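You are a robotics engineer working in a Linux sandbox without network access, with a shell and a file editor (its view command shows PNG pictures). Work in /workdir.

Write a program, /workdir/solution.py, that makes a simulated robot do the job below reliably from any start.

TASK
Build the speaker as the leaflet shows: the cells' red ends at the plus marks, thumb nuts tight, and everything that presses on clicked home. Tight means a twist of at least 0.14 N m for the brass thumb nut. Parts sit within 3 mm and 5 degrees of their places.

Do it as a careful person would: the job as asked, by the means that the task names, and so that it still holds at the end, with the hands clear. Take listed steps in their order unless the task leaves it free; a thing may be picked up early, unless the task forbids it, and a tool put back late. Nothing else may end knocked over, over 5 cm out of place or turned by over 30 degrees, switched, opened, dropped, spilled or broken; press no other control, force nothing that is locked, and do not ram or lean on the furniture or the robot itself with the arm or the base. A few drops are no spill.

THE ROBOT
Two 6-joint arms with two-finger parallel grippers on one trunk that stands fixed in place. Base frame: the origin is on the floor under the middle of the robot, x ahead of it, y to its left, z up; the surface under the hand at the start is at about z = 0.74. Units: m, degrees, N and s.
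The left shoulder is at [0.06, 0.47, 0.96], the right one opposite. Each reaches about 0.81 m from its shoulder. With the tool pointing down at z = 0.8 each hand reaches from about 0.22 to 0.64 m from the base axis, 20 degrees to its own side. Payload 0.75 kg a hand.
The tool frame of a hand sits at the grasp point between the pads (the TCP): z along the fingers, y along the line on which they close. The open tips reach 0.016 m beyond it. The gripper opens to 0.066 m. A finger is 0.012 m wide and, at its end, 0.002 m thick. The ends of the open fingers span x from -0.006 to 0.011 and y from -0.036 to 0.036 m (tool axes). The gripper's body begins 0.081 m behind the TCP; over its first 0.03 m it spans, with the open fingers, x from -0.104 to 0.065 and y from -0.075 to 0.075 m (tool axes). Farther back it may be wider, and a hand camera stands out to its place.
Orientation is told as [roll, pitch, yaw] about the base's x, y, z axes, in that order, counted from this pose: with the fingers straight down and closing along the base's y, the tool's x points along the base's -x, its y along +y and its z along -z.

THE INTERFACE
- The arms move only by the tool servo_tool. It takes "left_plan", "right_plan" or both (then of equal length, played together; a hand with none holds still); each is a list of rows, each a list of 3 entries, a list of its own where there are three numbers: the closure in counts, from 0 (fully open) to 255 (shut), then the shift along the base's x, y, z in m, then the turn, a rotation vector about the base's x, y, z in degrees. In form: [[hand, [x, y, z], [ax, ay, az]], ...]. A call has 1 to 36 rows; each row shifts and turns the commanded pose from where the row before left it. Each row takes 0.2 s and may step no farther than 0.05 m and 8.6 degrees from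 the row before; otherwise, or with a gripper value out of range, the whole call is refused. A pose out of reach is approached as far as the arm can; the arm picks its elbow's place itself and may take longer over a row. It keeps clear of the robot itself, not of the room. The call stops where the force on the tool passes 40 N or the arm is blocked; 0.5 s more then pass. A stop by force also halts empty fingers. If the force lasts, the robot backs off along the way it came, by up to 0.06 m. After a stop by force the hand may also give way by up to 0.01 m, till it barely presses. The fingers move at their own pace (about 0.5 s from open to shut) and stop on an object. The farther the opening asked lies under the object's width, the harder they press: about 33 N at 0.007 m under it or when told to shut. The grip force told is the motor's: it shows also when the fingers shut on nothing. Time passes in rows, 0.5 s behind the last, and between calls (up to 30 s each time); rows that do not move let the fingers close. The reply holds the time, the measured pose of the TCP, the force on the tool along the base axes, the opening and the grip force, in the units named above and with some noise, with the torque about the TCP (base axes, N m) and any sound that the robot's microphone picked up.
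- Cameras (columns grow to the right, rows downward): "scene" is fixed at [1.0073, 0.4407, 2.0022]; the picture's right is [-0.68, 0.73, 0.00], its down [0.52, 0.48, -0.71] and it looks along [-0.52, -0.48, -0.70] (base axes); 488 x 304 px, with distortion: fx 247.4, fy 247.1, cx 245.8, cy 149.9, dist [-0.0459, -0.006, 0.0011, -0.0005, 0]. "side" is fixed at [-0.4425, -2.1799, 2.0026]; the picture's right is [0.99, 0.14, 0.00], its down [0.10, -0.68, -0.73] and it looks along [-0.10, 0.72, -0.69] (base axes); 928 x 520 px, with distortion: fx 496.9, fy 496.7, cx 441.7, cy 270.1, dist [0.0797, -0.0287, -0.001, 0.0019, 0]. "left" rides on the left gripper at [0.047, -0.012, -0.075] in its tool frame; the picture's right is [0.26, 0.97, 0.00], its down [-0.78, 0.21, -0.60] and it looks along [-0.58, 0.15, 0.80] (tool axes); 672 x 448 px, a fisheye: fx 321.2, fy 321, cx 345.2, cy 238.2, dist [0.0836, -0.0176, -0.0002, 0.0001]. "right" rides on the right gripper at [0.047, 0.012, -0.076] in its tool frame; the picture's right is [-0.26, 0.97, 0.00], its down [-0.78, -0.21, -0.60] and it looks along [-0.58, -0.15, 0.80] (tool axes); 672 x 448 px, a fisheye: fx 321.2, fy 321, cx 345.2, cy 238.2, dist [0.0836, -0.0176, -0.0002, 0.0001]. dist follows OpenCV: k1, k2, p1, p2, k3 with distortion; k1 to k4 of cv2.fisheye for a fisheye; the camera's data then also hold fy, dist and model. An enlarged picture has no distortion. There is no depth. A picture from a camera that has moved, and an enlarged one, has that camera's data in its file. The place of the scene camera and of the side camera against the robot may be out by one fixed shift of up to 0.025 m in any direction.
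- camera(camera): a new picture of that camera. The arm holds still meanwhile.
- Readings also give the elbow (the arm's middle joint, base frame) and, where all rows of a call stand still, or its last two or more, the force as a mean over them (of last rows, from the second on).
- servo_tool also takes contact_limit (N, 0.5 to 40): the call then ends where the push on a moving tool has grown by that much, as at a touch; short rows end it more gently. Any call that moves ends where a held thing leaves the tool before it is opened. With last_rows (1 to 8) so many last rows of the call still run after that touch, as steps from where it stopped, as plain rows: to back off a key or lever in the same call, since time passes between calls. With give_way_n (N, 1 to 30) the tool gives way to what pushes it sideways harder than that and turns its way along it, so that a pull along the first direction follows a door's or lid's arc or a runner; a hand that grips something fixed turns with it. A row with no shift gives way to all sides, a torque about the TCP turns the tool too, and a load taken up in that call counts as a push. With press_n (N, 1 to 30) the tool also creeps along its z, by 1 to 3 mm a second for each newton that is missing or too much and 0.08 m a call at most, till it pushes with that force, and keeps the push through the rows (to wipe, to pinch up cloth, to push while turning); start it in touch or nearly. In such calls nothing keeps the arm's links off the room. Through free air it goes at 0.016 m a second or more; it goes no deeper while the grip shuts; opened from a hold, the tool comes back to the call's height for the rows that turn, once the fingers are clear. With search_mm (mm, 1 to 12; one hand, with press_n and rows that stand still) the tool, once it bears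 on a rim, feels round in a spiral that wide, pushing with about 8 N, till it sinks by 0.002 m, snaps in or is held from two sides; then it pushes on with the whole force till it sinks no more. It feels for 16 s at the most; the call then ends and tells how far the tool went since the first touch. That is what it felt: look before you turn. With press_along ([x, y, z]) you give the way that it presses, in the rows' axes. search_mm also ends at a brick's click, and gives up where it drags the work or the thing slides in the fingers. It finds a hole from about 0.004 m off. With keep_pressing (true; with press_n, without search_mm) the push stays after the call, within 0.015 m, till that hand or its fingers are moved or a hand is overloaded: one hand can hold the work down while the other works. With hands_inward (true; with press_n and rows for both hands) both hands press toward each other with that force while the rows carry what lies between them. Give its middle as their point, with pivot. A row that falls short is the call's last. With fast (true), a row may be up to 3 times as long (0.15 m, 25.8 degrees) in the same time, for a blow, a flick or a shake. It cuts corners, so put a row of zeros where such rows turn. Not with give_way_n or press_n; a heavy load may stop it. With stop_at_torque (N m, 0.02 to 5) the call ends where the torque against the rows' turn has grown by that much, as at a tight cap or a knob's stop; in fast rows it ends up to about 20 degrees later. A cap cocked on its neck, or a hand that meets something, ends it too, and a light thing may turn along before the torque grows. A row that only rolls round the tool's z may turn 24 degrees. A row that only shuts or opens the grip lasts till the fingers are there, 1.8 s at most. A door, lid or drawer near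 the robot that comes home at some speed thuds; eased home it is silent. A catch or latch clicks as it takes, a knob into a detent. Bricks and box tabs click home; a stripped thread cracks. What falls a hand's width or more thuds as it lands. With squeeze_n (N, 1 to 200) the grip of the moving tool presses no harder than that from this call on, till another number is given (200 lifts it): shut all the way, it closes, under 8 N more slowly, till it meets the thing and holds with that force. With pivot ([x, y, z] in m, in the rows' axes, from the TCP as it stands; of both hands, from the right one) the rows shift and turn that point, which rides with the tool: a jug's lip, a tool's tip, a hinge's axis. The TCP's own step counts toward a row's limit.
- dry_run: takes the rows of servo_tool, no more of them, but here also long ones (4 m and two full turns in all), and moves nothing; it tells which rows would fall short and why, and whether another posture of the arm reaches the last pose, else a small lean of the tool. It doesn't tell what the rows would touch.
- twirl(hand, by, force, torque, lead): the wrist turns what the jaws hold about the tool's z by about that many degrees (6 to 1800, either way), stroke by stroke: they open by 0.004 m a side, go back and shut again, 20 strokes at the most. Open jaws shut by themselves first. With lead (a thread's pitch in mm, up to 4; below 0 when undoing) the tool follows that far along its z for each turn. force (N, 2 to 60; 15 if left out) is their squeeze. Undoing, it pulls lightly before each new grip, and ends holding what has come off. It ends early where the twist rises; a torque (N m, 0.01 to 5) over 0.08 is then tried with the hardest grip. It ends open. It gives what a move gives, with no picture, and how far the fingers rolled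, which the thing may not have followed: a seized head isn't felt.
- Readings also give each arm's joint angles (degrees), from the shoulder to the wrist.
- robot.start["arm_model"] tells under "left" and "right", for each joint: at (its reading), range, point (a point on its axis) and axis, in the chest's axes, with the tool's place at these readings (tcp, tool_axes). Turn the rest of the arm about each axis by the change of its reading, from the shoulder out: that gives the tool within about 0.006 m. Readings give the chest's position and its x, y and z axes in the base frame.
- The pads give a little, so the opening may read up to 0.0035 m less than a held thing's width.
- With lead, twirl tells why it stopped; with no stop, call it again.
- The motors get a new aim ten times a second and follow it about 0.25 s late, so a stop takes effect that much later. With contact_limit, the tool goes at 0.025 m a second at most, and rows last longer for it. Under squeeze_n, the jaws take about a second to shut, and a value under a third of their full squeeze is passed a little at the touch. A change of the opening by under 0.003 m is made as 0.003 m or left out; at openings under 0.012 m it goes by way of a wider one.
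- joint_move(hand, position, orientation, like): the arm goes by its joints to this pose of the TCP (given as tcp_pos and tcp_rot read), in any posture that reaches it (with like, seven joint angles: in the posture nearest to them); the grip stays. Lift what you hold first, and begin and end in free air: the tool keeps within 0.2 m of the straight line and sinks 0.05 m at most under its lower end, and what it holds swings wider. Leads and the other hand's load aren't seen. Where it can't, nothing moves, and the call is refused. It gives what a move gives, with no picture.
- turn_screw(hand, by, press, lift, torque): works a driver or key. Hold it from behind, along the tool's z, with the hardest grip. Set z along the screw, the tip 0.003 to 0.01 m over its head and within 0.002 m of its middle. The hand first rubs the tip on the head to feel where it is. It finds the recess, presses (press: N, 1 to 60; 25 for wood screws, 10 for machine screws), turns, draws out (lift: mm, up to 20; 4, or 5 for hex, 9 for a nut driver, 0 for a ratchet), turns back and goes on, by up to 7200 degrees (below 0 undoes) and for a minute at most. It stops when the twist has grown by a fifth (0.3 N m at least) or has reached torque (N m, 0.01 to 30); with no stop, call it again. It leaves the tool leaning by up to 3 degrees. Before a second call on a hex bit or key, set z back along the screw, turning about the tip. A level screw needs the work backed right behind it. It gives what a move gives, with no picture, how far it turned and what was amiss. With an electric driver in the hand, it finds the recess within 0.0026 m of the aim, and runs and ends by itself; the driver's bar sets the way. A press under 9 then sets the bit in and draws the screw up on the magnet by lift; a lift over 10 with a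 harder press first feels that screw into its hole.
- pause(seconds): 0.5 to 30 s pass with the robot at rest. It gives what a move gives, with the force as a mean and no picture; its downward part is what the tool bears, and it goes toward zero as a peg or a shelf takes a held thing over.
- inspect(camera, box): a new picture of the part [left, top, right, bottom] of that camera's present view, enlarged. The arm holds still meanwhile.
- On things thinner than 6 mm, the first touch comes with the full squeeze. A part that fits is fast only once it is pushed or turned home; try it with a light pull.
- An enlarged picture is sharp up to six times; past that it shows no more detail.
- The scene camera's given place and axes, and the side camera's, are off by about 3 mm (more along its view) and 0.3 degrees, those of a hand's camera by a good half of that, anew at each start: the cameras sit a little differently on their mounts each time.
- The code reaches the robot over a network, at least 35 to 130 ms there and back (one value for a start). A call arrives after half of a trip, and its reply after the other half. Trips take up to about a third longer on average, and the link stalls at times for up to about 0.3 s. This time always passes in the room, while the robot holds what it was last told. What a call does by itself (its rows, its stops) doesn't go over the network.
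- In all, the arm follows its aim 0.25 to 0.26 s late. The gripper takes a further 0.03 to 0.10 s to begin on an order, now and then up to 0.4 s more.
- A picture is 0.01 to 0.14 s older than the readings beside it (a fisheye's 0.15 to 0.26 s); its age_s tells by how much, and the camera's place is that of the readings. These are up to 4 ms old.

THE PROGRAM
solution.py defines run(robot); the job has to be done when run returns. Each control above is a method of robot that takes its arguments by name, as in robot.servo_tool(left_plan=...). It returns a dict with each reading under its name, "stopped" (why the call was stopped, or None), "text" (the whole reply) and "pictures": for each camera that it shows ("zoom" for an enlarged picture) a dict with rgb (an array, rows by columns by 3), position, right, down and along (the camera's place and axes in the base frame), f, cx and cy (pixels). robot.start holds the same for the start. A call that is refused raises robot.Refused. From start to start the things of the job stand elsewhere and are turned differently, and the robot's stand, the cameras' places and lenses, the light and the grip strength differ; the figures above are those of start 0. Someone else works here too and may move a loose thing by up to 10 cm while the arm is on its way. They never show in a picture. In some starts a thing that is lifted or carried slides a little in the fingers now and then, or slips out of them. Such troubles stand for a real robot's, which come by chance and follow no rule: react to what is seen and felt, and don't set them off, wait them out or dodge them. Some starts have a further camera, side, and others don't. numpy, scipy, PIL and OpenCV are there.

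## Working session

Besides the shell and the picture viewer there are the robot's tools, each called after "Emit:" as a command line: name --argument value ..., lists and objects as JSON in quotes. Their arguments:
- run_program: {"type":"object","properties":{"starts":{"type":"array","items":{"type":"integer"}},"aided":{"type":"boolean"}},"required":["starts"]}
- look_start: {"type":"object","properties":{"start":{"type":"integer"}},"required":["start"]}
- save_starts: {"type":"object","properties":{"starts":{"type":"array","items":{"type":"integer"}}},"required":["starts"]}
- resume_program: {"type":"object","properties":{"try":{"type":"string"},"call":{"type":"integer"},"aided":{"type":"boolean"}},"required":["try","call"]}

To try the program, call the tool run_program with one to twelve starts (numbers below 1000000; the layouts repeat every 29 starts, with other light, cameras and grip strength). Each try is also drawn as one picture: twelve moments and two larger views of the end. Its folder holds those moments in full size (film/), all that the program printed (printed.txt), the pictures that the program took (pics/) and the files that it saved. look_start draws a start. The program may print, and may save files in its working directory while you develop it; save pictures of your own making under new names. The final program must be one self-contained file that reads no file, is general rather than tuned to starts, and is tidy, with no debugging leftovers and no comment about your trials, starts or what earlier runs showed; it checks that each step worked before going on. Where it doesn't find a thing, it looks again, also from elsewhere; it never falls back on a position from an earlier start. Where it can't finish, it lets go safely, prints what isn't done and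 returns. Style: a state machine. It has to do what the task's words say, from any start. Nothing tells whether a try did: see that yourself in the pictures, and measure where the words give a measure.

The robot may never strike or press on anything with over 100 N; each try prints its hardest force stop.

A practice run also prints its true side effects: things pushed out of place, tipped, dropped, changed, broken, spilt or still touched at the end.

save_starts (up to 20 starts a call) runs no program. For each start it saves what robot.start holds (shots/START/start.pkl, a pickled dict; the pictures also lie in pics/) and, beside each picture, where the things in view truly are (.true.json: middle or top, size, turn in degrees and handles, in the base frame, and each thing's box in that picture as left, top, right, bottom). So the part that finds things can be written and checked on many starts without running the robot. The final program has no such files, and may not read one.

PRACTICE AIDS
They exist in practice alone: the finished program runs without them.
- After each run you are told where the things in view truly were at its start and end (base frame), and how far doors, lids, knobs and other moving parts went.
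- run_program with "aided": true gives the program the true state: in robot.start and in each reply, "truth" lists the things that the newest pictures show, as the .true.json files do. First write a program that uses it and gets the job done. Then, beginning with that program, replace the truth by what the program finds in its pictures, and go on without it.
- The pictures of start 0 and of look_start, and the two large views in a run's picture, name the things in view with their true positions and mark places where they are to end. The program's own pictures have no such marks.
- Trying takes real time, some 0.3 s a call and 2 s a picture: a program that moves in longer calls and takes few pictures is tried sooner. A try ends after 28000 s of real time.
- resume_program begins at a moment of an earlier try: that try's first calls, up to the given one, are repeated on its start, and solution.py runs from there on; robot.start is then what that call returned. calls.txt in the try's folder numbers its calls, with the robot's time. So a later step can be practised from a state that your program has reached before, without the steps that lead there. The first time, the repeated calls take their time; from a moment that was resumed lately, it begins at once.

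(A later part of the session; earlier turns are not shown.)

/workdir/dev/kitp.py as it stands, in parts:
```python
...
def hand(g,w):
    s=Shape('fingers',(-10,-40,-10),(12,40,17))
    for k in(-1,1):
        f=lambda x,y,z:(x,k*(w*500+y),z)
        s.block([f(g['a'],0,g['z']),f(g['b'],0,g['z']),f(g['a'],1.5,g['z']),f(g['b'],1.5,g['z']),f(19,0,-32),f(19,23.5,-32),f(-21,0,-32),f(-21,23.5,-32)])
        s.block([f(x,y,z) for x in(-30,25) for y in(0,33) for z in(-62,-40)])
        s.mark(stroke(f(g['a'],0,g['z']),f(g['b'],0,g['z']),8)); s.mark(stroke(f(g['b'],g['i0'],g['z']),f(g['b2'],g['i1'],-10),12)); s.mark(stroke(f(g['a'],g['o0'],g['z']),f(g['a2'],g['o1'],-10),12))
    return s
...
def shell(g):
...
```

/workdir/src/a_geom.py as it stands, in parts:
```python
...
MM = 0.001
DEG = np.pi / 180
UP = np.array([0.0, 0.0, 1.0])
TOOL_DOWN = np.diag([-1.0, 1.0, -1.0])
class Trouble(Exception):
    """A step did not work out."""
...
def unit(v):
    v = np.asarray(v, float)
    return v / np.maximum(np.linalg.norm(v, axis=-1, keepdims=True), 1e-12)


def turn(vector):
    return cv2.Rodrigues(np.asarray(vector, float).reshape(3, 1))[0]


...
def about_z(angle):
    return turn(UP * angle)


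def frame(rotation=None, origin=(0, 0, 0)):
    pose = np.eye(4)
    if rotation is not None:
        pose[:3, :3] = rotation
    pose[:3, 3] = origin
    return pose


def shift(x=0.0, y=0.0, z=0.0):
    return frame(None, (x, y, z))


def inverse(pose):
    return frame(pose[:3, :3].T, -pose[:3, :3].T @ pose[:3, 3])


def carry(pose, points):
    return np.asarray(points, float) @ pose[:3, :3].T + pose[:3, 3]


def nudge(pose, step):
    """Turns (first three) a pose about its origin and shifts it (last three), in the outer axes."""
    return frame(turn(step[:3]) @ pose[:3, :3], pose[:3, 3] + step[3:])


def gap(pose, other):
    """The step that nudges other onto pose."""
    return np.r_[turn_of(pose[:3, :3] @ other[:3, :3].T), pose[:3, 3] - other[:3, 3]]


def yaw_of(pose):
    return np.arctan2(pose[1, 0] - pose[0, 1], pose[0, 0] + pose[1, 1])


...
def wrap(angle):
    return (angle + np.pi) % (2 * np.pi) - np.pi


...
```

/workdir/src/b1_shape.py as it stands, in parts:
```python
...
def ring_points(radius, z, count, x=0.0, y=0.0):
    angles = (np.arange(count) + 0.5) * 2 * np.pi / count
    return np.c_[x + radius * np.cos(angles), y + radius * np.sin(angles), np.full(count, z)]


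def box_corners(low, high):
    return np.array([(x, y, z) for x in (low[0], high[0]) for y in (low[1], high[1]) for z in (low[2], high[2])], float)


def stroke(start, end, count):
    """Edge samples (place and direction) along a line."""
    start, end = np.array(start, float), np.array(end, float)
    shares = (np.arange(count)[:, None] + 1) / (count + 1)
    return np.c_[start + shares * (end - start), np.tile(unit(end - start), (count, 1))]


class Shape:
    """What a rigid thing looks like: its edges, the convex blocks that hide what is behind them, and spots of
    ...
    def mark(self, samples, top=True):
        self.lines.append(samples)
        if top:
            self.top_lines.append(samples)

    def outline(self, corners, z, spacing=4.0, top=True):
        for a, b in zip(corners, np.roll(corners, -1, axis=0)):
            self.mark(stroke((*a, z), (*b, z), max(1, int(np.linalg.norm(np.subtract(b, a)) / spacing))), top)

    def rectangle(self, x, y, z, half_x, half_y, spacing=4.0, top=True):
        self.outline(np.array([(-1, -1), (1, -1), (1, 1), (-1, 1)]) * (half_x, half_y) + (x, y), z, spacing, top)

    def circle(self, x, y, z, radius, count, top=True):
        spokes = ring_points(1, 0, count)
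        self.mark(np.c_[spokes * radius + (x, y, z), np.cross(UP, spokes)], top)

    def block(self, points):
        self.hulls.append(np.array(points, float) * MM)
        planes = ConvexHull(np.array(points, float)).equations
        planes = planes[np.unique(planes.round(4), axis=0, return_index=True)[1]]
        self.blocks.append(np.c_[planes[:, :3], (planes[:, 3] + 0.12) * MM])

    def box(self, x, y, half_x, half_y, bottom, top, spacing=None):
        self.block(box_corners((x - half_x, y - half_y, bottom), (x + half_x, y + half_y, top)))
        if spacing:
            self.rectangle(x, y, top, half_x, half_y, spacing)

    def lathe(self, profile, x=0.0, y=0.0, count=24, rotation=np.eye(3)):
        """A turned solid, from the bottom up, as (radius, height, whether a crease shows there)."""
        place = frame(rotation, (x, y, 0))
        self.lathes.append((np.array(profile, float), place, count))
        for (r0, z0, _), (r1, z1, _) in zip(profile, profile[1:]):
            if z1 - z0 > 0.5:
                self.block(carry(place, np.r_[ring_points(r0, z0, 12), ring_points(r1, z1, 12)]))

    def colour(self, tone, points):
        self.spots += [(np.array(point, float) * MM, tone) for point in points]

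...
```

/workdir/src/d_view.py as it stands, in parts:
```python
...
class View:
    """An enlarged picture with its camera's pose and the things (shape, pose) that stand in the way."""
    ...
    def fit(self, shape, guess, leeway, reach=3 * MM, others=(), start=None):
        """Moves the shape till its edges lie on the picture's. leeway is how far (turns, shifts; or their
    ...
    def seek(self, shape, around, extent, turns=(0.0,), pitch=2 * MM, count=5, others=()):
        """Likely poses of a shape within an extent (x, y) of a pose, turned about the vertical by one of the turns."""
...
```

View /tmp/a.png

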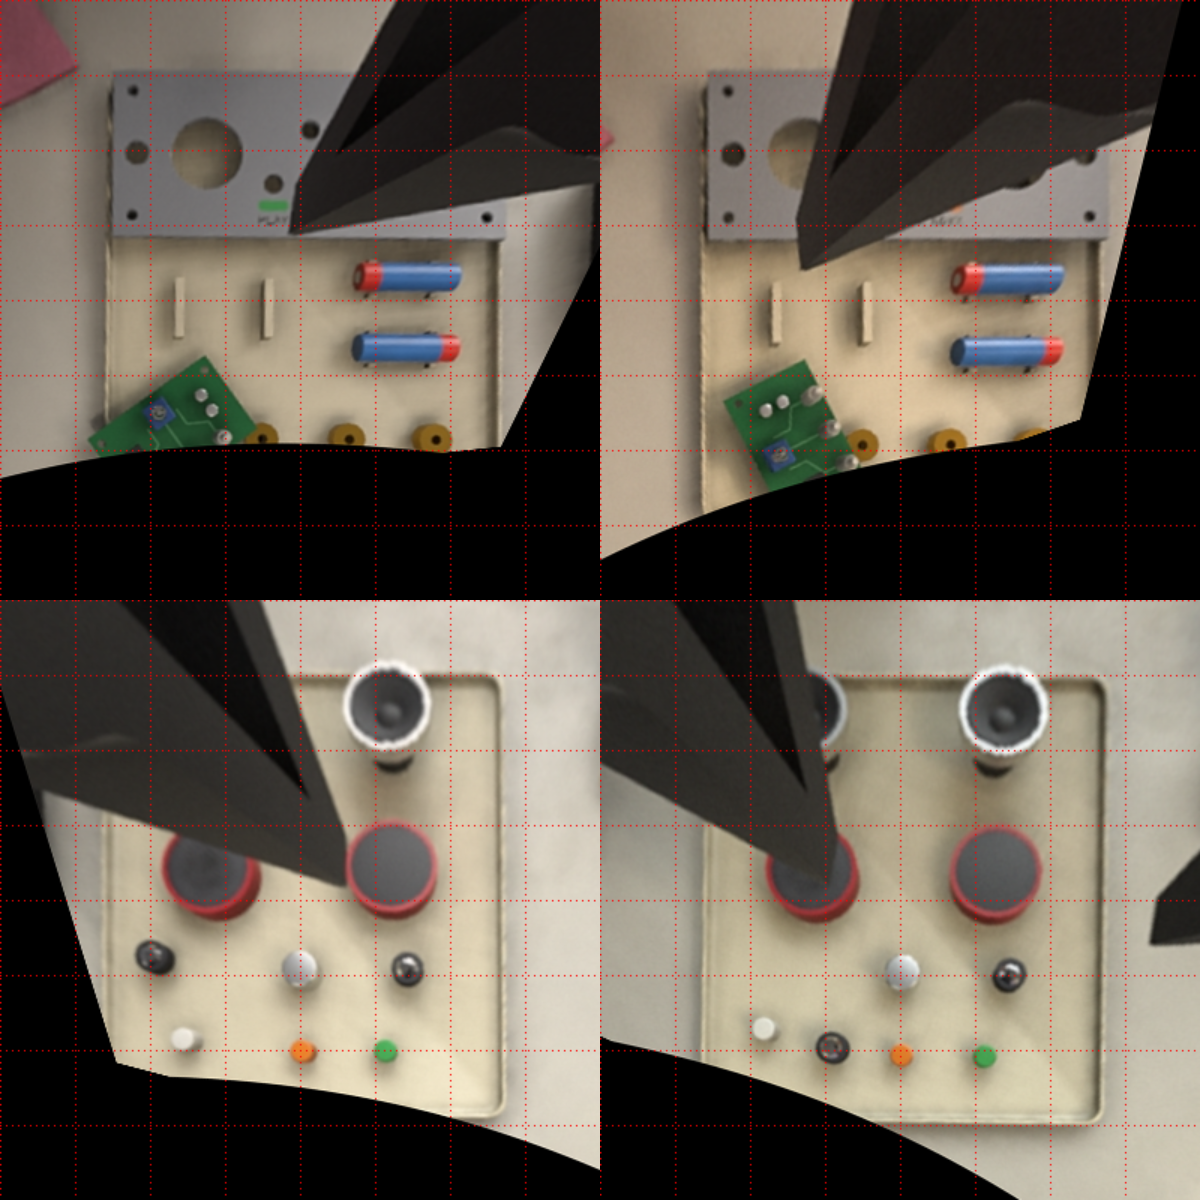

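```bash
cd /workdir
cat > src/b2_kit.py <<'E'


# ---------------------------------------------------------------- the kit (mm; x along the speaker, y toward the knob)

TABLE_Z = 0.74
TRAY_Z = TABLE_Z + 4 * MM
WALL_TOP, BOARD_SEAT, PANEL_SEAT = 42.0, 28.1, 43.5
PANEL_TOP = PANEL_SEAT + 4
STEM_SHOULDER = BOARD_SEAT + 20
STUD_PLACES = [(x, y) for x in (-117, 117) for y in (-41, 41)]
STUD_PROFILE = [(2.85, PANEL_SEAT, 0), (2.85, 56.5, 1), (1.6, 59.7, 1)]
STEM_PROFILE = [(4.95, 2.4, 1), (4.95, 20.0, 1), (2.7, 20.0, 0), (2.7, 24.5, 0), (1.4, 26.9, 1)]
SHAFT_PROFILE = [(4.2, 13.2, 1), (4.2, 20.0, 1), (2.7, 20.0, 0), (2.7, 24.5, 0), (1.4, 26.9, 1)]


def turned_shape(name, profile, circles=(), colours=(), count=32):
    """An upright turned part. Circles are (radius, height) on its top, the first being its rim."""
    radius = max(r for r, _, _ in profile)
    shape = Shape(name, (-radius, -radius, profile[0][1]), (radius, radius, profile[-1][1]), round_about=2)
    shape.lathe(profile, count=count)
    for k, (r, z) in enumerate(circles):
        shape.circle(0, 0, z, r, count if k == 0 else count // 2)
    del shape.lines[:1]
    for tone, r, z in colours:
        shape.colour(tone, ring_points(r, z + 0.2, 6))
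    return shape


def add_pins(shape):
    for x in (-42, 42):
        shape.lathe([(2.0, BOARD_SEAT, 0), (2.0, 33.5, 0), (0.9, 36.2, 1)], x, 22, 8)


def shell_shape():
    shape = Shape("shell", (-130, -55, 0), (130, 55, 60))
    shape.box(0, 0, 130, 55, 0, 3.3)
    shape.rectangle(0, 0, WALL_TOP, 130, 55, 6)
    shape.rectangle(0, 0, 0, 130, 55, 8, top=False)
    a, b = 6.85, 1.8
    plus = np.array([(a, -b), (a, b), (b, b), (b, a), (-b, a), (-b, b), (-a, b), (-a, -b), (-b, -b), (-b, -a), (b, -a), (b, -b)])
    for side in (-1, 1):
        shape.box(side * 128.6, 0, 1.4, 55, 0, WALL_TOP)
        shape.box(0, side * 53.6, 130, 1.4, 0, WALL_TOP)
        shape.mark(stroke((side * 127.2, -30, WALL_TOP), (side * 127.2, 30, WALL_TOP), 4), top=False)
        shape.mark(stroke((-100, side * 52.2, WALL_TOP), (100, side * 52.2, WALL_TOP), 10), top=False)
        row = side * 17.55
        shape.outline(plus + (side * 54, row), 3.5)
        shape.rectangle(-side * 54, row, 3.5, a, b)
        shape.box(0, row, 25, 4.9, 3, 7.1, 7)
        shape.colour("red", [(side * 54 + dx, row, 3.8) for dx in (-3, 0, 3)])
        for end in (-1, 1):
            for y in (6.45, 28.6):
                shape.box(end * 21, side * y, 3, 1.5, 3, 16.6, 6)
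            shape.box(end * 34.5, row, 1.15, 5, 3, 20.9, 4)
            shape.lathe([(3.7, 4, 0), (3.7, BOARD_SEAT, 1)], end * 42, side * 22, 8)
    for x, y in STUD_PLACES:
        shape.lathe([(7.5, 4, 0), (7.5, PANEL_SEAT, 1)], x, y, 10)
        shape.lathe(STUD_PROFILE, x, y, 10)
    add_pins(shape)
    shape.colour("dark", [(x, y, 44) for x in (-100, -50, 0, 50, 100) for y in (-49, 49)] + [(x, 0, 44) for x in (-122, 122)])
    return shape


def pins_shape():
    shape = Shape("pins", (-46, 18, BOARD_SEAT), (46, 26, 37))
    add_pins(shape)
    return shape


def panel_shape():
    shape = Shape("front panel", (-130, -55, 0), (130, 55, 4))
    shape.box(0, 0, 130, 55, 0, 4, 6)
    shape.rectangle(0, 0, 0, 130, 55, 16, top=False)
    for x, y in STUD_PLACES:
        shape.circle(x, y, 4, 3.6, 10)
    for side in (-1, 1):
        shape.circle(side * 114, 0, 4, 8, 14)
        shape.circle(side * 68, 0, 4, 23.5, 28)
    for x in (-24, 0, 24):
        shape.circle(x, -20, 4, 6.2, 10)
        for y in (-37.85, -31.25):
            shape.mark(stroke((x - 8, y, 4), (x + 8, y, 4), 4))
    shape.circle(0, 16, 4, 6.2, 10)
    shape.colour("green", [(x, -34.5, 4.2) for x in (-29, -24, -19)])
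    shape.colour("orange", [(x, -34.5, 4.2) for x in (19, 24, 29)])
    shape.colour("grey", [(x, y, 4.2) for x in (-95, 95) for y in (-42, 42)] + [(0, 42, 4.2)])
    return shape


def board_shape():
    shape = Shape("amplifier board", (-48, -30, 0), (48, 30, 27))
    shape.box(0, 0, 48, 30, 0, 2.4, 4)
    shape.rectangle(0, 0, 0, 48, 30, 10, top=False)
    for x in (-42, 42):
        shape.circle(x, 22, 2.4, 2.65, 10)
    for x in (-24, 0, 24):
        shape.lathe(STEM_PROFILE, x, -20, 8)
    shape.box(0, 16, 7.85, 7.85, 2.4, 13.2, 4)
    shape.rectangle(0, 16, 2.4, 7.85, 7.85, 5, top=False)
    shape.lathe(SHAFT_PROFILE, 0, 16, 8)
    for y in (-2, 10):
        shape.lathe([(3.85, 2.4, 0), (3.85, 10.8, 1)], 29, y, 10)
    shape.box(-29, 1, 6.9, 6.9, 2.4, 4.6, 4)
    shape.colour("green", [(x, y, 2.6) for x, y in ((-42, -12), (-42, 10), (-25, 22), (25, 24), (42, 8), (42, -22), (-12, -4), (12, -4))])
    shape.colour("blue", [(x, 16 + y, 13.4) for x in (-6, 6) for y in (-6, 6)])
    return shape


def cell_shape():
    shape = Shape("cell", (-32.5, -9, -9), (32.5, 9, 9), round_about=0)
    shape.lathe([(9, -32.5, 1), (9, 19.5, 1), (9, 32.3, 1)], count=28, rotation=turn((0, np.pi / 2, 0)))
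    shape.top_lines += [stroke((x, -6, 7.5), (x, 6, 7.5), 6) for x in (-32.5, 19.5, 32.3)]
    shape.colour("red", [(x, y, 8.4) for x in (23, 28) for y in (-4, 4)])
    shape.colour("blue", [(x, y, 8.4) for x in (-28, -8, 14) for y in (-4, 4)])
    return shape


def tray_shape():
    shape = Shape("tray", (-150, -135, 0), (150, 135, 10))
    shape.rectangle(0, 0, 10, 148, 133, 10)
    return shape


def fingers_shape(opening):
    """Both fingers, in the tool's frame."""
    shape = Shape("fingers", (-10, -42, -10), (13, 42, 17))
    for side in (-1, 1):
        def place(points):
            return (np.array(points, float) + (0, opening / MM / 2, 0)) * (1, side, 1)
        shape.block(place([(x, y, 16.4) for x in (-1.8, 8.7) for y in (0, 1.5)] + [(x, y, -32) for x in (-21, 19) for y in (0, 23.5)]))
        shape.block(place(box_corners((-30, 0, -62), (25, 33, -40))))
        shape.mark(stroke(*place([(8.7, 0, 16.4), (-1.84, 0, 16.4)]), 8))
        shape.mark(stroke(*place([(-1.84, 0.17, 16.4), (-11.7, 3.03, -10.4)]), 12))
        shape.mark(stroke(*place([(8.7, 0.62, 16.4), (14.22, 12.22, -10.4)]), 12))
    return shape


def cap_shape(name, tone):
    return turned_shape(name, [(7.5, 0, 1), (7.5, 12.7, 0), (6.8, 14.1, 1)], [(7.2, 13.6)], [(tone, 4.5, 14.1)])


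def peg_shape(name, profile, lift):
    """What stands out of the panel of a stud, stem or shaft, from the panel's top."""
    profile = [(r, max(z + lift - PANEL_TOP, 0.0), crease) for r, z, crease in profile]
    return turned_shape(name, profile, [profile[-1][:2]], count=20)


SHELL, PINS, TRAY = shell_shape(), pins_shape(), tray_shape()
STUD = peg_shape("stud", STUD_PROFILE, 0)
STEM = peg_shape("stem", STEM_PROFILE, BOARD_SEAT)
SHAFT = peg_shape("shaft", SHAFT_PROFILE, BOARD_SEAT)


class Part:
    """A kind of part and how it is held: the width between the pads, the spot (x, y) between them, how low the
    fingertips go, and the headings of the hand. entry is its way from the first touch to its seat."""

    def __init__(self, shape, width, tips, entry, spot=(0, 0), headings=(0,), clicks=True):
        self.shape, self.name, self.clicks = shape, shape.name, clicks
        self.width, self.entry = width * MM, entry * MM
        self.spot, self.headings = np.array([*spot, tips]) * MM, np.array(headings) * DEG
        self.round = shape.round_about == 2


CELL = Part(cell_shape(), 18, -4.5, 14, headings=(0, 180))
BOARD = Part(board_shape(), 15.7, 4.5, 8.2, (0, 16), (0, 90, 180, 270), clicks=False)
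PANEL = Part(panel_shape(), 39.2, -2, 16.5, (-110.4, 0), (90, 270), clicks=False)
NUT = Part(turned_shape("thumb nut", [(7, 0, 0), (7, 3, 0), (10.8, 3, 1), (10.8, 13, 1)], [(10.8, 13), (3.3, 13)],
                        [("yellow", 7.5, 13)]), 21.5, 2.5, 12.5, clicks=False)
DRIVER = Part(turned_shape("driver", [(14.8, 0, 1), (14.8, 10.5, 1), (22.5, 26, 0), (26, 26, 1), (26, 39, 1)],
                           [(26, 39), (23, 39)], [("dark", 15, 39)], 40), 52, 27.5, 26)
GRILLE = Part(turned_shape("grille", [(29.6, 0, 1), (29.6, 15.9, 1)], [(29.6, 15.9), (26.35, 15.9)],
                           [("red", 28, 15.9)], 48), 59.2, 4, 13)
TWEETER = Part(turned_shape("tweeter", [(7.1, 0, 1), (7.1, 8.3, 0), (10.5, 8.3, 1), (10.5, 18.5, 0), (9.7, 19.5, 0)],
                            [(10.3, 19), (7, 19.5)], [("dark", 8.7, 19.5)]), 21, 10, 8.3)
KNOB = Part(turned_shape("volume knob", [(11.5, 0, 1), (11.5, 16.8, 1), (10.7, 17.9, 1)], [(11.1, 17.4)],
                         [("grey", 7, 17.9)]), 23, 5, 7)
GREEN_CAP = Part(cap_shape("green cap", "green"), 15, 4, 7)
WHITE_CAP = Part(cap_shape("white cap", "pale"), 15, 4, 7)
ORANGE_CAP = Part(cap_shape("orange cap", "orange"), 15, 4, 7)


class Step:
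    """A part and its seat in the shell's frame; peg is the shape on the panel that it slips over."""

    def __init__(self, part, x, y, z, yaw=0.0, peg=None):
        self.part, self.peg = part, peg
        self.seat = frame(about_z(yaw * DEG), np.array([x, y, z]) * MM)
        self.done, self.tries = False, 0


def leaflet():
    return ([Step(CELL, 0, 17.55, 16.1), Step(CELL, 0, -17.55, 16.1, 180), Step(BOARD, 0, 0, BOARD_SEAT), Step(PANEL, 0, 0, PANEL_SEAT)]
            + [Step(NUT, x, y, PANEL_TOP, peg=STUD) for x, y in STUD_PLACES]
            + [Step(DRIVER, x, 0, PANEL_TOP - 26) for x in (-68, 68)]
            + [Step(GRILLE, x, 0, PANEL_TOP) for x in (-68, 68)]
            + [Step(TWEETER, x, 0, PANEL_TOP - 8.3) for x in (-114, 114)]
            + [Step(KNOB, 0, 16, STEM_SHOULDER, peg=SHAFT)]
            + [Step(cap, x, -20, STEM_SHOULDER, peg=STEM) for cap, x in ((GREEN_CAP, -24), (WHITE_CAP, 0), (ORANGE_CAP, 24))])
E
cat > src/c_arm.py <<'E'


# ---------------------------------------------------------------- arms

OPEN_WIDTH = 0.066
TRAVEL_Z = TABLE_Z + 0.135
PLAY = np.array([0.22, 0.70, 0.25, 0.35, 0.30, 0.20]) * DEG
TURNING_JOINTS = [0, 1, 3, 4, 5, 6]
BENDING_JOINTS = [1, 2, 4]
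SOUNDS = ("click", "thud", "crack")


def tool_pose(point, heading, lean=0.0):
    """Fingers down, closing across the heading, and leaning so that they point along it."""
    return frame(about_z(heading) @ turn((0, -lean, 0)) @ TOOL_DOWN, point)


def heading_of(poses):
    return np.arctan2(-poses[..., 1, 0] - poses[..., 0, 1], poses[..., 1, 1] - poses[..., 0, 0])


def camera_pose(picture):
    axes = np.array([picture["right"], picture["down"], picture["along"]], float).T
    return frame(Rotation.from_matrix(axes).as_matrix(), picture["position"])


class Arm:
    """One arm. Poses are true ones: the joint readings plus the errors that its camera has shown them to have."""

    def __init__(self, robot, side):
        self.robot, self.side = robot, side
        model, chest = robot.start["arm_model"][side], np.round(robot.start["chest position"], 3)
        self.model_angles = np.array(model["at"])[TURNING_JOINTS] * DEG
        self.axes = unit(np.array(model["axis"])[TURNING_JOINTS])
        self.pivots = np.array(model["point"])[TURNING_JOINTS] + chest
        self.model_tool = frame(Rotation.from_matrix(np.array(model["tool_axes"]).T).as_matrix(), model["tcp"] + chest)
        self.shoulder, elbow, wrist = self.pivots[BENDING_JOINTS]
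        self.upper_arm, self.forearm = np.linalg.norm(elbow - self.shoulder), np.linalg.norm(wrist - elbow)
        self.hand_length = np.linalg.norm(self.model_tool[:3, 3] - wrist)
        self.errors = np.zeros(9)
        self.slack = np.zeros(6)
        self.closure = 0
        self.heard = set()
        self.take(robot.start)

    def forward(self, angles):
        """The tool's pose at these joint angles, and how it turns and shifts with each."""
        link, axes, pivots = np.eye(4), [], []
        for axis, pivot, angle in zip(self.axes, self.pivots, angles - self.model_angles):
            axes.append(link[:3, :3] @ axis)
            pivots.append(carry(link, pivot))
            rotation = turn(axis * angle)
            link = link @ frame(rotation, pivot - rotation @ pivot)
        pose, axes = link @ self.model_tool, np.array(axes)
        return pose, np.vstack([axes.T, np.cross(axes, pose[:3, 3] - np.array(pivots)).T])

    def solve(self, pose, angles=None):
        """Joint angles for a pose, elbow up."""
        if angles is None:
            bearing = self.bearing(self.wrist_of(pose))
            angles = np.array([-bearing, 0.4, 1.4, 0.0, 1.3, wrap(heading_of(pose) - bearing)])
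        for _ in range(40):
            reached, jacobian = self.forward(angles)
            step = np.linalg.solve(jacobian.T @ jacobian + 1e-6 * np.eye(6), jacobian.T @ gap(pose, reached))
            angles = angles + step * min(1.0, 0.3 / max(np.abs(step).max(), 1e-9))
            angles[2] = max(angles[2], 4 * DEG)
            if np.abs(step).max() < 1e-6:
                break
        return angles

    def amiss(self, angles, errors=None):
        """True minus read joint angles: an offset each, and a droop that grows with the tool's leverage."""
        errors = self.errors if errors is None else errors
        droop = np.zeros(6)
        droop[BENDING_JOINTS] = -errors[6:] * self.forward(angles)[1][5, BENDING_JOINTS]
        return errors[:6] + droop

    def wrist_of(self, poses):
        return poses[..., :3, 3] - self.hand_length * poses[..., :3, 2]

    def bearing(self, points):
        return np.arctan2(points[..., 1] - self.shoulder[1], points[..., 0] - self.shoulder[0])

    def spare_reach(self, poses):
        return self.upper_arm + self.forearm - np.linalg.norm(self.wrist_of(poses) - self.shoulder, axis=-1)

    def strain(self, poses):
        """0 for easy poses, 1 and more for those that are too far, too near, or too straight or twisted at the wrist."""
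        wrist = self.wrist_of(poses)
        out = wrist - self.shoulder
        distance, bearing = np.linalg.norm(out, axis=-1), self.bearing(wrist)
        cosine = (self.forearm ** 2 + distance ** 2 - self.upper_arm ** 2) / (2 * self.forearm * distance)
        slope = np.arcsin(out[..., 2] / distance) - np.arccos(np.clip(cosine, -1, 1))
        forearm = np.stack([np.cos(slope) * np.cos(bearing), np.cos(slope) * np.sin(bearing), np.sin(slope)], -1)
        bend = np.arccos(np.clip((forearm * poses[..., :3, 2]).sum(-1), -1, 1)) / DEG
        twist = np.abs(wrap(heading_of(poses) - bearing)) / DEG
        terms = [(0.035 - self.spare_reach(poses)) / 0.027, (32 - bend) / 14, (bend - 100) / 18, (twist - 100) / 50,
                 (0.25 - np.hypot(out[..., 0], out[..., 1])) / 0.07]
        return np.maximum(np.max(terms, axis=0), 0)

    def take(self, reply):
        self.reply = reply
        rotation = Rotation.from_euler("xyz", reply[self.side + "_tcp_rot"], degrees=True).as_matrix()
        read = frame(rotation @ TOOL_DOWN, reply[self.side + "_tcp_pos"])
        angles = np.array(reply[self.side + "_joint angles"])[TURNING_JOINTS] * DEG
        pose, jacobian = self.forward(angles)
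        weight = np.array([1, 1, 1, 400, 400, 400.0])
        self.joints = angles + np.linalg.solve(jacobian.T @ (jacobian * weight[:, None]) + np.eye(6),
                                               jacobian.T @ (weight * gap(read, pose)))
        self.opening = reply[self.side + "_opening"]
        self.lift = reply[self.side + "_force"][2]
        self.heard |= {sound for sound in SOUNDS if sound in reply["text"].lower()}

    @property
    def pose(self):
        return self.forward(self.joints + self.amiss(self.joints))[0]

    def send(self, steps, rests, **options):
        """Plays these steps (turn, shift) and some still rows; tells whether nothing stopped them."""
        rows = [[self.closure, step[3:].tolist(), (step[:3] / DEG).tolist()] for step in [*steps, *np.zeros((rests, 6))]]
        for first in range(0, len(rows), 36):
            self.take(self.robot.servo_tool(**{self.side + "_plan": rows[first:first + 36]}, **options))
            if self.reply["stopped"]:
                return False
        return True

    def steps_between(self, start, end, pace):
        """Steps from one set of joint angles to another, with the wrist going straight."""
        first, last = self.forward(start)[0], self.forward(end)[0]
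        fewest = int(max(np.linalg.norm(last[:3, 3] - first[:3, 3]) / pace, np.abs(end - start)[3:].max() / (12 * DEG))) + 1
        for count in range(fewest, 4 * fewest + 30):
            poses = [first]
            for share in np.arange(1, count + 1) / count:
                rotation = self.forward(start + share * (end - start))[0][:3, :3]
                wrist = (1 - share) * self.wrist_of(first) + share * self.wrist_of(last)
                poses.append(frame(rotation, wrist + self.hand_length * rotation[:, 2]))
            steps = np.array([gap(b, a) for a, b in zip(poses, poses[1:])])
            if np.linalg.norm(steps[:, :3], axis=1).max() < 8 * DEG and np.linalg.norm(steps[:, 3:], axis=1).max() < 0.045:
                return steps
        raise Trouble("no smooth way to a pose")

    def move(self, *goals, pace=0.035, rests=1, **options):
        """Moves through poses. Each joint is sent past its place by the play that its friction leaves."""
        before = self.joints
        start = aim = before + self.slack
        steps, place = [], before
        for goal in goals:
            wanted = self.solve(goal)
            wanted = wanted - self.amiss(wanted - self.amiss(wanted))
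            way = np.clip((wanted - place) / (0.08 * DEG), -1, 1)
            steps += list(self.steps_between(aim, wanted + way * PLAY, pace))
            aim, place = wanted + way * PLAY, wanted
        free = self.send(steps, rests, **options)
        moved = (np.abs(self.joints - before) > 0.1 * DEG) & (np.abs(aim - start) > 0.1 * DEG)
        self.slack = np.clip(aim - self.joints, -PLAY, PLAY) if free else np.zeros(6)
        self.slack += 0.6 * moved * free * (np.sign(way) * PLAY - self.slack)
        return free

    def miss(self, goal):
        """How far the tool is from a pose, in m and in radians."""
        step = gap(goal, self.pose)
        return np.linalg.norm(step[3:]), np.linalg.norm(step[:3])

    def within_reach(self, pose):
        out = self.wrist_of(pose) - self.shoulder
        return shift(*-unit(out * (1, 1, 0)) * 1.1 * max(0.0, 0.012 - self.spare_reach(pose))) @ pose

    def travel(self, goal, rests=3):
        """Goes up, over and down to a pose."""
        here = self.pose
        way = []
        if np.linalg.norm((goal - here)[:2, 3]) > 0.03 or self.miss(goal)[1] > 12 * DEG:
            way = [self.within_reach(shift(z=TRAVEL_Z - pose[2, 3]) @ pose) for pose in (here, goal) if pose[2, 3] < TRAVEL_Z - 0.005]
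        if goal[2, 3] < TRAVEL_Z - 0.005 and way:
            self.require(self.move(*way, rests=0), way[-1], 0.03)
            way = []
        self.require(self.move(*way, goal, rests=rests), goal, 0.03)
        if self.miss(goal)[0] > 0.012:
            self.require(self.move(goal, rests=rests), goal, 0.012)

    def require(self, free, goal, tolerance):
        if not free:
            raise Trouble(f"the {self.side} arm was stopped: {self.reply['stopped']}")
        if self.miss(goal)[0] > tolerance:
            raise Trouble(f"the {self.side} arm falls short of a pose")

    def glide(self, goal, stride=0.004, touch=None):
        """Goes straight to a pose in short strides, each making good the error of the last. With touch, it ends
        where the push from below has grown by that much, and tells whether it arrived."""
        way = goal[:3, 3] - self.pose[:3, 3]
        length, lifts = np.linalg.norm(way), []
        way = unit(way) if abs(way[2]) < 0.9 * length else UP * np.sign(way[2])
        for _ in range(int(length / stride) + 5):
            left = (goal - self.pose)[:3, 3] @ way
            if left < 0.4 * MM:
                break
            ahead = max(left - stride, 0.0) if left > 1.3 * stride else 0.0
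            self.require(self.move(shift(*-way * ahead) @ goal), goal, np.inf)
            lifts.append(self.lift)
            if touch and self.lift - min(lifts) > touch:
                return False
        return True

    def settle(self, goal, tolerance, tries=5):
        """Corrects the tool's place sideways till it is within the tolerance."""
        for _ in range(tries):
            step = gap(goal, self.pose)
            if np.hypot(*step[3:5]) < tolerance and np.linalg.norm(step[:3]) < 1.0 * DEG:
                return True
            level = min(self.pose[2, 3] - 0.3 * MM, goal[2, 3] + 1 * MM)
            self.require(self.move(shift(z=max(level - goal[2, 3], -2 * MM)) @ goal), goal, np.inf)
        return False

    def set_opening(self, width):
        self.closure = int(np.clip(round(255 * (1 - width / OPEN_WIDTH)), 0, 255))
        self.send([], 4)

    def press(self, force, rests=10, **options):
        """Pushes straight down."""
        self.send([], rests, press_n=force, press_along=[0, 0, -1], **options)
        self.slack = np.zeros(6)
E
cat > src/e_eye.py <<'E'


# ---------------------------------------------------------------- looking

def leeway(tilt, yaw, across, up):
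    """Standard deviations, from degrees and mm."""
    return np.array([tilt * DEG, tilt * DEG, yaw * DEG, across * MM, across * MM, up * MM])


def covariance(shape, pose, spread, axes=np.eye(3)):
    """The spread, given along some axes, with no freedom to spin for a round shape."""
    to_world = np.kron(np.eye(2), axes)
    matrix = to_world @ np.diag(np.square(spread)) @ to_world.T
    if shape.round_about is not None:
        axis = np.r_[pose[:3, shape.round_about], 0, 0, 0]
        matrix = np.linalg.inv(np.linalg.inv(matrix) + 1e8 * np.outer(axis, axis))
    return matrix


def around(point, half_x, half_y, half_z=0.0):
    return box_corners((-half_x, -half_y, -half_z), (half_x, half_y, half_z)) + point


def pinpoint(view, shape, guess, spread, others=(), good=0.8):
    """Fits a shape near a guess; where the fit is poor, it tries the likely places round about."""
    prior = covariance(shape, guess, spread)
    best = view.fit(shape, guess, prior, min(spread[3], 4 * MM), others)
    if best.score < good:
        extent = 2.5 * spread[3]
        pitch = max(extent / 12, 0.6 * MM)
        count = 0 if shape.round_about == 2 else min(int(2.5 * spread[2] * shape.size[0] / (3 * pitch)), 6)
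        turns = np.linspace(-2.5, 2.5, 2 * count + 1) * spread[2] * min(count, 1)
        for start in view.seek(shape, guess, (extent, extent), turns, pitch, 4, others):
            best = max(best, view.fit(shape, guess, prior, 2.5 * pitch, others, start), key=lambda seen: seen.score)
    if 0.3 < best.score < good:
        best = max(best, view.fit(shape, guess, prior, 3 * MM, others, best.pose), key=lambda seen: seen.score)
    return best


class Eye:
    """An arm's camera. It learns its own mount and the arm's joint errors from what it sees."""

    def __init__(self, arm):
        self.arm = arm
        picture = arm.robot.start["pictures"][arm.side]
        self.lens = np.array([[picture["f"], 0, picture["cx"]], [0, picture["fy"], picture["cy"]], [0, 0, 1]])
        self.distortion = np.array(picture["dist"], float)
        self.size = np.array(picture["rgb"].shape[1::-1])
        self.given_mount = inverse(arm.forward(arm.joints)[0]) @ camera_pose(picture)
        self.mount = self.given_mount.copy()
        self.mount_turn = np.zeros(3)
        self.landmarks = []

    def look(self, points, covers=()):
        """An enlarged picture that takes in these points."""
        arm = self.arm
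        local = carry(inverse(arm.pose @ self.mount), points)
        rays = local[:, :2] / np.maximum(local[:, 2:], 0.01)
        rays = np.clip(rays, (-1.25, -1.05), (1.25, 0.7))
        middle, half = (rays.max(0) + rays.min(0)) / 2, np.maximum(np.ptp(rays, axis=0) / 2, 0.16)
        sides = middle + half * np.array([(-1, 0), (1, 0), (0, -1), (0, 1)])
        pixels = cv2.fisheye.distortPoints(sides[None], self.lens, self.distortion)[0]
        low = np.clip(pixels.min(0), 0, self.size - 60)
        high = np.clip(pixels.max(0), low + 50, self.size)
        picture = arm.robot.inspect(camera=arm.side, box=[int(v) for v in (*low, *high)])["pictures"]["zoom"]
        arm.joints = arm.solve(camera_pose(picture) @ inverse(self.given_mount), arm.joints)
        return View(picture, arm.pose @ self.mount, [(fingers_shape(arm.opening), arm.pose), *covers])

    def lookout(self, target, distance, swing=0.0, lean=0.0):
        """A pose from which the camera has the target at about this distance, clear of the fingers."""
        arm, target = self.arm, np.asarray(target, float)
        poses = []
        for extra in np.array([0, 5, -5, 10, -10, 15, 20, -20, 25, 30, 35, 40]) * DEG:
            for share in (1.0, 0.5, 0.0):
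                pose = tool_pose((0, 0, 0), arm.bearing(target) + share * swing, lean + extra)
                sight = pose[:3, :3] @ turn((0, -9 * DEG, 0)) @ UP
                pose[:3, 3] = target - distance * sight - pose[:3, :3] @ self.mount[:3, 3]
                pose[2, 3] = max(pose[2, 3], TRAVEL_Z - 0.02)
                poses.append(pose)
        strain = arm.strain(np.array(poses))
        return poses[int(np.argmin(np.maximum(strain, 0.5)))]

    def learn_mount(self):
        """Finds the camera's true place on the hand from the open fingers."""
        shape = fingers_shape(self.arm.opening)
        view = self.look(carry(self.arm.pose, shape.corners))
        view.covers, tool = [], self.arm.pose
        shape.blocks = []
        seen = view.fit(shape, tool, leeway(0.02, 0.02, 2.5, 2.5), 4 * MM)
        if seen.agreement > 0.6:
            self.mount[:3, 3] -= (inverse(tool) @ seen.pose)[:3, 3]
        return seen.agreement > 0.6

    def note(self, name, seen, level, round_shape=False):
        """Keeps the sighting of a level thing that stands still at a known height, to calibrate by."""
        noise = np.hypot(seen.spread, leeway(0.2, 0.15, 0.6, 0.6))
        noise[2] = np.inf if round_shape else noise[2]
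        self.landmarks.append((name, self.arm.joints, inverse(self.arm.pose @ self.mount) @ seen.pose, level, noise))

    def calibrate(self):
        """Fits the joint errors and the mount's turn to all landmarks; gives where these now are."""
        arm = self.arm
        names = list(dict.fromkeys(mark[0] for mark in self.landmarks))
        unturned = frame(turn(-self.mount_turn) @ self.mount[:3, :3], self.mount[:3, 3])
        expected = np.r_[np.full(6, 2.0), np.full(3, 3.0), np.full(3, 0.25)] * DEG

        def sightings(values):
            mount = nudge(unturned, np.r_[values[9:], 0, 0, 0])
            return [arm.forward(joints + arm.amiss(joints, values[:9]))[0] @ mount @ local for _, joints, local, _, _ in self.landmarks]

        def places(poses):
            found = {}
            for name in names:
                own = [(pose, mark[3]) for pose, mark in zip(poses, self.landmarks) if mark[0] == name]
                yaw = np.angle(sum(np.exp(1j * yaw_of(pose)) for pose, _ in own))
                found[name] = frame(about_z(yaw), (*np.mean([pose[:2, 3] for pose, _ in own], axis=0), own[0][1]))
            return found

        def residuals(values):
            poses = sightings(values)
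            found = places(poses)
            misfits = np.concatenate([gap(pose, found[mark[0]]) / mark[4] for pose, mark in zip(poses, self.landmarks)])
            return np.r_[misfits / (1 + (misfits / 3) ** 2) ** 0.25, values / expected]

        values = least_squares(residuals, np.r_[arm.errors, self.mount_turn], x_scale=DEG, max_nfev=8, diff_step=None).x
        arm.errors, self.mount_turn = values[:9], values[9:]
        self.mount = nudge(unturned, np.r_[self.mount_turn, 0, 0, 0])
        return places(sightings(values))
E
sed -i 's/, max_nfev=8, diff_step=None/, max_nfev=8/' src/e_eye.py
cat > src/f_plan.py <<'E'


# ---------------------------------------------------------------- planning

LEANS = np.array([0, 6, 12, 17, 22, 27, -8]) * DEG
HOVER = 0.045
FINGER_POINTS = np.array([(x, y, z) for z, xs, ys in ((16.4, (-1.8, 3.5, 8.7), (0.8,)), (8, (-5, 10.5), (0.5, 5)), (0, (-8, 2, 12), (8.5,)),
                                                      (-10, (-12, 1, 14), (13,)), (-30, (-20, 18), (22,)))
                          for x in xs for y in ys]) * MM
BODY_POINTS = np.array([(x, y, z) for x, z in ((72, -62), (40, -55), (-104, -81)) for y in (-35, 0, 35)]) * MM


def hand_points(opening):
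    finger = FINGER_POINTS + (0, opening / 2, 0)
    return np.r_[finger, finger * (1, -1, 1), BODY_POINTS]


def clearance(poses, opening, obstacles):
    """For each tool pose, about how far the hand stays from the obstacles (shape, pose), up to 0.01 m."""
    points = np.einsum("nij,kj->nki", poses[:, :3, :3], hand_points(opening)) + poses[:, None, :3, 3]
    room = np.full(points.shape[:2], 0.01)
    for shape, pose in obstacles:
        local = carry(inverse(pose), points)
        near = (np.abs(local - shape.middle) < shape.size / 2 + 0.01).all(-1)
        for planes in shape.blocks if near.any() else ():
            room[near] = np.minimum(room[near], (local[near] @ planes[:, :3].T + planes[:, 3]).max(1))
    return room.min(1)


def grip_pose(spot, heading, lean, pad_x=3 * MM):
    """The tool pose with the pads over the spot and the lowest fingertip at its height."""
    pose = tool_pose((0, 0, 0), heading, lean)
    pad, tips = carry(pose, (pad_x, 0, 11 * MM)), carry(pose, [(-1.8 * MM, 0, 16.4 * MM), (8.7 * MM, 0, 16.4 * MM)])
    pose[:3, 3] = spot - (pad[0], pad[1], tips[:, 2].min())
    return pose


def jaw_width(part):
    return min(part.width + 0.012, OPEN_WIDTH)


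def best_spin(arm, part, place, grip, obstacles, opening):
    """The cost of the best way to have the part at this place with this grip, and the part's pose for it."""
    spins = np.arange(0, 360 if part.round else 1, 10) * DEG
    poses = np.array([place @ frame(about_z(spin)) for spin in spins])
    tools = poses @ grip
    strain = np.maximum(arm.strain(tools), arm.strain(shift(z=part.entry + 0.03) @ tools))
    twist = np.abs(wrap(heading_of(tools) - arm.bearing(tools[:, :3, 3])))
    cost = np.where(strain < 1, strain ** 2 + 0.15 * twist, np.inf)
    if np.isfinite(cost).any():
        cost += 1.5 * np.maximum(1 - clearance(tools, opening, obstacles) / (4 * MM), 0) ** 2
    best = int(np.argmin(cost))
    return cost[best], poses[best]


def plan_grip(arm, part, source, target, loose, built, leans=LEANS):
    """The best grip that suits both places: (cost, tool pose in the part's frame, the part's pose as picked)."""
    best = (np.inf, None, None)
    for heading in part.headings:
        for lean in leans:
            grip = grip_pose(part.spot, heading, lean, 0.0 if part is NUT else 3 * MM)
            cost, picked = best_spin(arm, part, source, grip, loose, jaw_width(part))
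            if np.isfinite(cost):
                cost += best_spin(arm, part, target, grip, built, part.width + 0.006)[0] + 0.6 * (lean / (20 * DEG)) ** 2
            if cost < best[0]:
                best = (cost, grip, picked)
    return best


def footprint(shape, pose, count=13):
    low, high = shape.corners.min(0), shape.corners.max(0)
    if shape.round_about == 2:
        return carry(pose, ring_points(high[0], 0, 8))
    corners = np.array([(low[0], low[1], 0), (high[0], low[1], 0), (high[0], high[1], 0), (low[0], high[1], 0)])
    return carry(pose, np.vstack([np.linspace(a, b, count) for a, b in zip(corners, np.roll(corners, -1, axis=0))]))


def flat_distance(shape, poses, points):
    """How far the nearest of the points lies outside the shape's outline from above, for each pose."""
    local = np.einsum("nki,nij->nkj", points - poses[:, None, :3, 3], poses[:, :3, :3])[..., :2]
    if shape.round_about == 2:
        return np.linalg.norm(local, axis=-1).min(1) - shape.size[0] / 2
    beyond = np.abs(local) - shape.size[:2] / 2
    return (np.linalg.norm(np.maximum(beyond, 0), axis=-1) + np.minimum(beyond.max(-1), 0)).min(1)


def flat_poses(xs, ys, yaws, z=TABLE_Z):
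    return np.array([frame(about_z(yaw), (x, y, z)) for x, y, yaw in zip(xs, ys, yaws)])


def shell_trouble(poses, left, right, table_edge):
    """By how much (m) the worst of the later steps would be out of easy reach, for each pose of the shell."""
    def beyond(arm, x, y, allowance):
        place = poses[:, :2, :2] @ (x * MM, y * MM) + poses[:, :2, 3]
        return np.linalg.norm(place - arm.shoulder[:2], axis=1) - (arm.upper_arm + arm.forearm - 0.035) - allowance

    terms = [beyond(left, 0, y, 0.055) for y in (-18, 18)] + [beyond(left, -110, 0, 0.0), beyond(right, -24, 0, 0.06)]
    terms += [np.minimum(beyond(left, x, y, 0.0), beyond(right, x, y, 0.0)) for x, y in STUD_PLACES]
    nearest = np.min([poses[:, 0, :2] @ np.multiply(place, MM) + poses[:, 0, 3] for place in STUD_PLACES], axis=0)
    return np.max(terms, axis=0) + 10 * np.maximum(max(table_edge + 0.016, 0.24) - nearest, 0)


def shell_grips():
    """Ways to take the shell by a wall, and how good each is."""
    walls = [((x, y * 53.6), heading) for x in (0, -45, 45, -85, 85) for y in (-1, 1) for heading in (0, 180)]
    walls += [((x * 128.6, 0), heading) for x in (-1, 1) for heading in (90, 270)]
    grips = [(grip_pose(np.array([*spot, WALL_TOP - 15]) * MM, heading * DEG, lean * DEG), abs(spot[0]) / 400 + lean / 60)
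             for spot, heading in walls for lean in (0, 12, 24)]
    return np.array([grip for grip, _ in grips]), np.array([cost for _, cost in grips])


def plan_drag(arms, start, goal, obstacles, table_edge):
    """The first stretch of the best way to slide the shell to the goal: (arm, grip, the shell's poses on the way)."""
    spots = flat_poses(*np.array(np.meshgrid(table_edge + np.arange(0.1, 0.25, 0.01), goal[1, 3] + np.arange(-0.1, 0.1, 0.005), 0.0)).reshape(3, -1))
    room = np.linalg.norm(spots[:, None, :2, 3] - obstacles[:, :2], axis=2).min(1) - np.hypot(0.13, 0.055)
    worth = np.minimum(room, 0.015) - 0.05 * np.linalg.norm((spots - goal)[:, :2, 3], axis=1)
    hub = spots[np.argmax(worth), :2, 3]
    first, least = np.r_[start[:2, 3], yaw_of(start)], wrap(yaw_of(goal) - yaw_of(start))
    grips, grip_costs = shell_grips()
    best = (np.inf, None)
    for swing in (least, least - np.sign(least) * 2 * np.pi):
        last = np.r_[goal[:2, 3], first[2] + swing]
        for corners in ([first, last], [first, np.r_[hub, first[2]], np.r_[hub, last[2]], last],
                        [first, np.r_[first[0], hub[1], first[2]], np.r_[hub, first[2]], np.r_[hub, last[2]], last]):
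            path = [first]
            for a, b in zip(corners, corners[1:]):
                path += list(np.linspace(a, b, int(np.linalg.norm((b - a) * (1, 1, 0.14)) / 0.012) + 2)[1:])
            poses = flat_poses(*np.array(path).T)
            room = flat_distance(SHELL, poses, obstacles)
            cost = 300 * max(0.0, min(0.006, room[0], room[-1]) - room.min()) + 0.01 * len(poses)
            tools = poses[:, None] @ grips
            strain = np.array([arm.strain(tools) for arm in arms])
            usable = np.array([arm.strain(shift(z=0.035) @ tools) for arm in arms]) < 1
            usable &= strain < 0.9
            stretch, at = None, 0
            for _ in range(4):
                lengths = np.cumprod(usable[:, at:], axis=1).sum(1)
                k, g = np.unravel_index(np.argmax(lengths - grip_costs - strain[:, at:].mean(1).clip(0, 1) / 2), lengths.shape)
                if lengths[k, g] < 2:
                    break
                stretch = stretch or (arms[k], grips[g], poses[:lengths[k, g]])
                at, cost = at + lengths[k, g] - 1, cost + 1
                if at == len(poses) - 1:
                    break
            cost += 0.3 * (len(poses) - 1 - at)
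            if stretch and cost < best[0]:
                best = (cost, stretch)
    return best[1]
E
```

```text
(no output)
```

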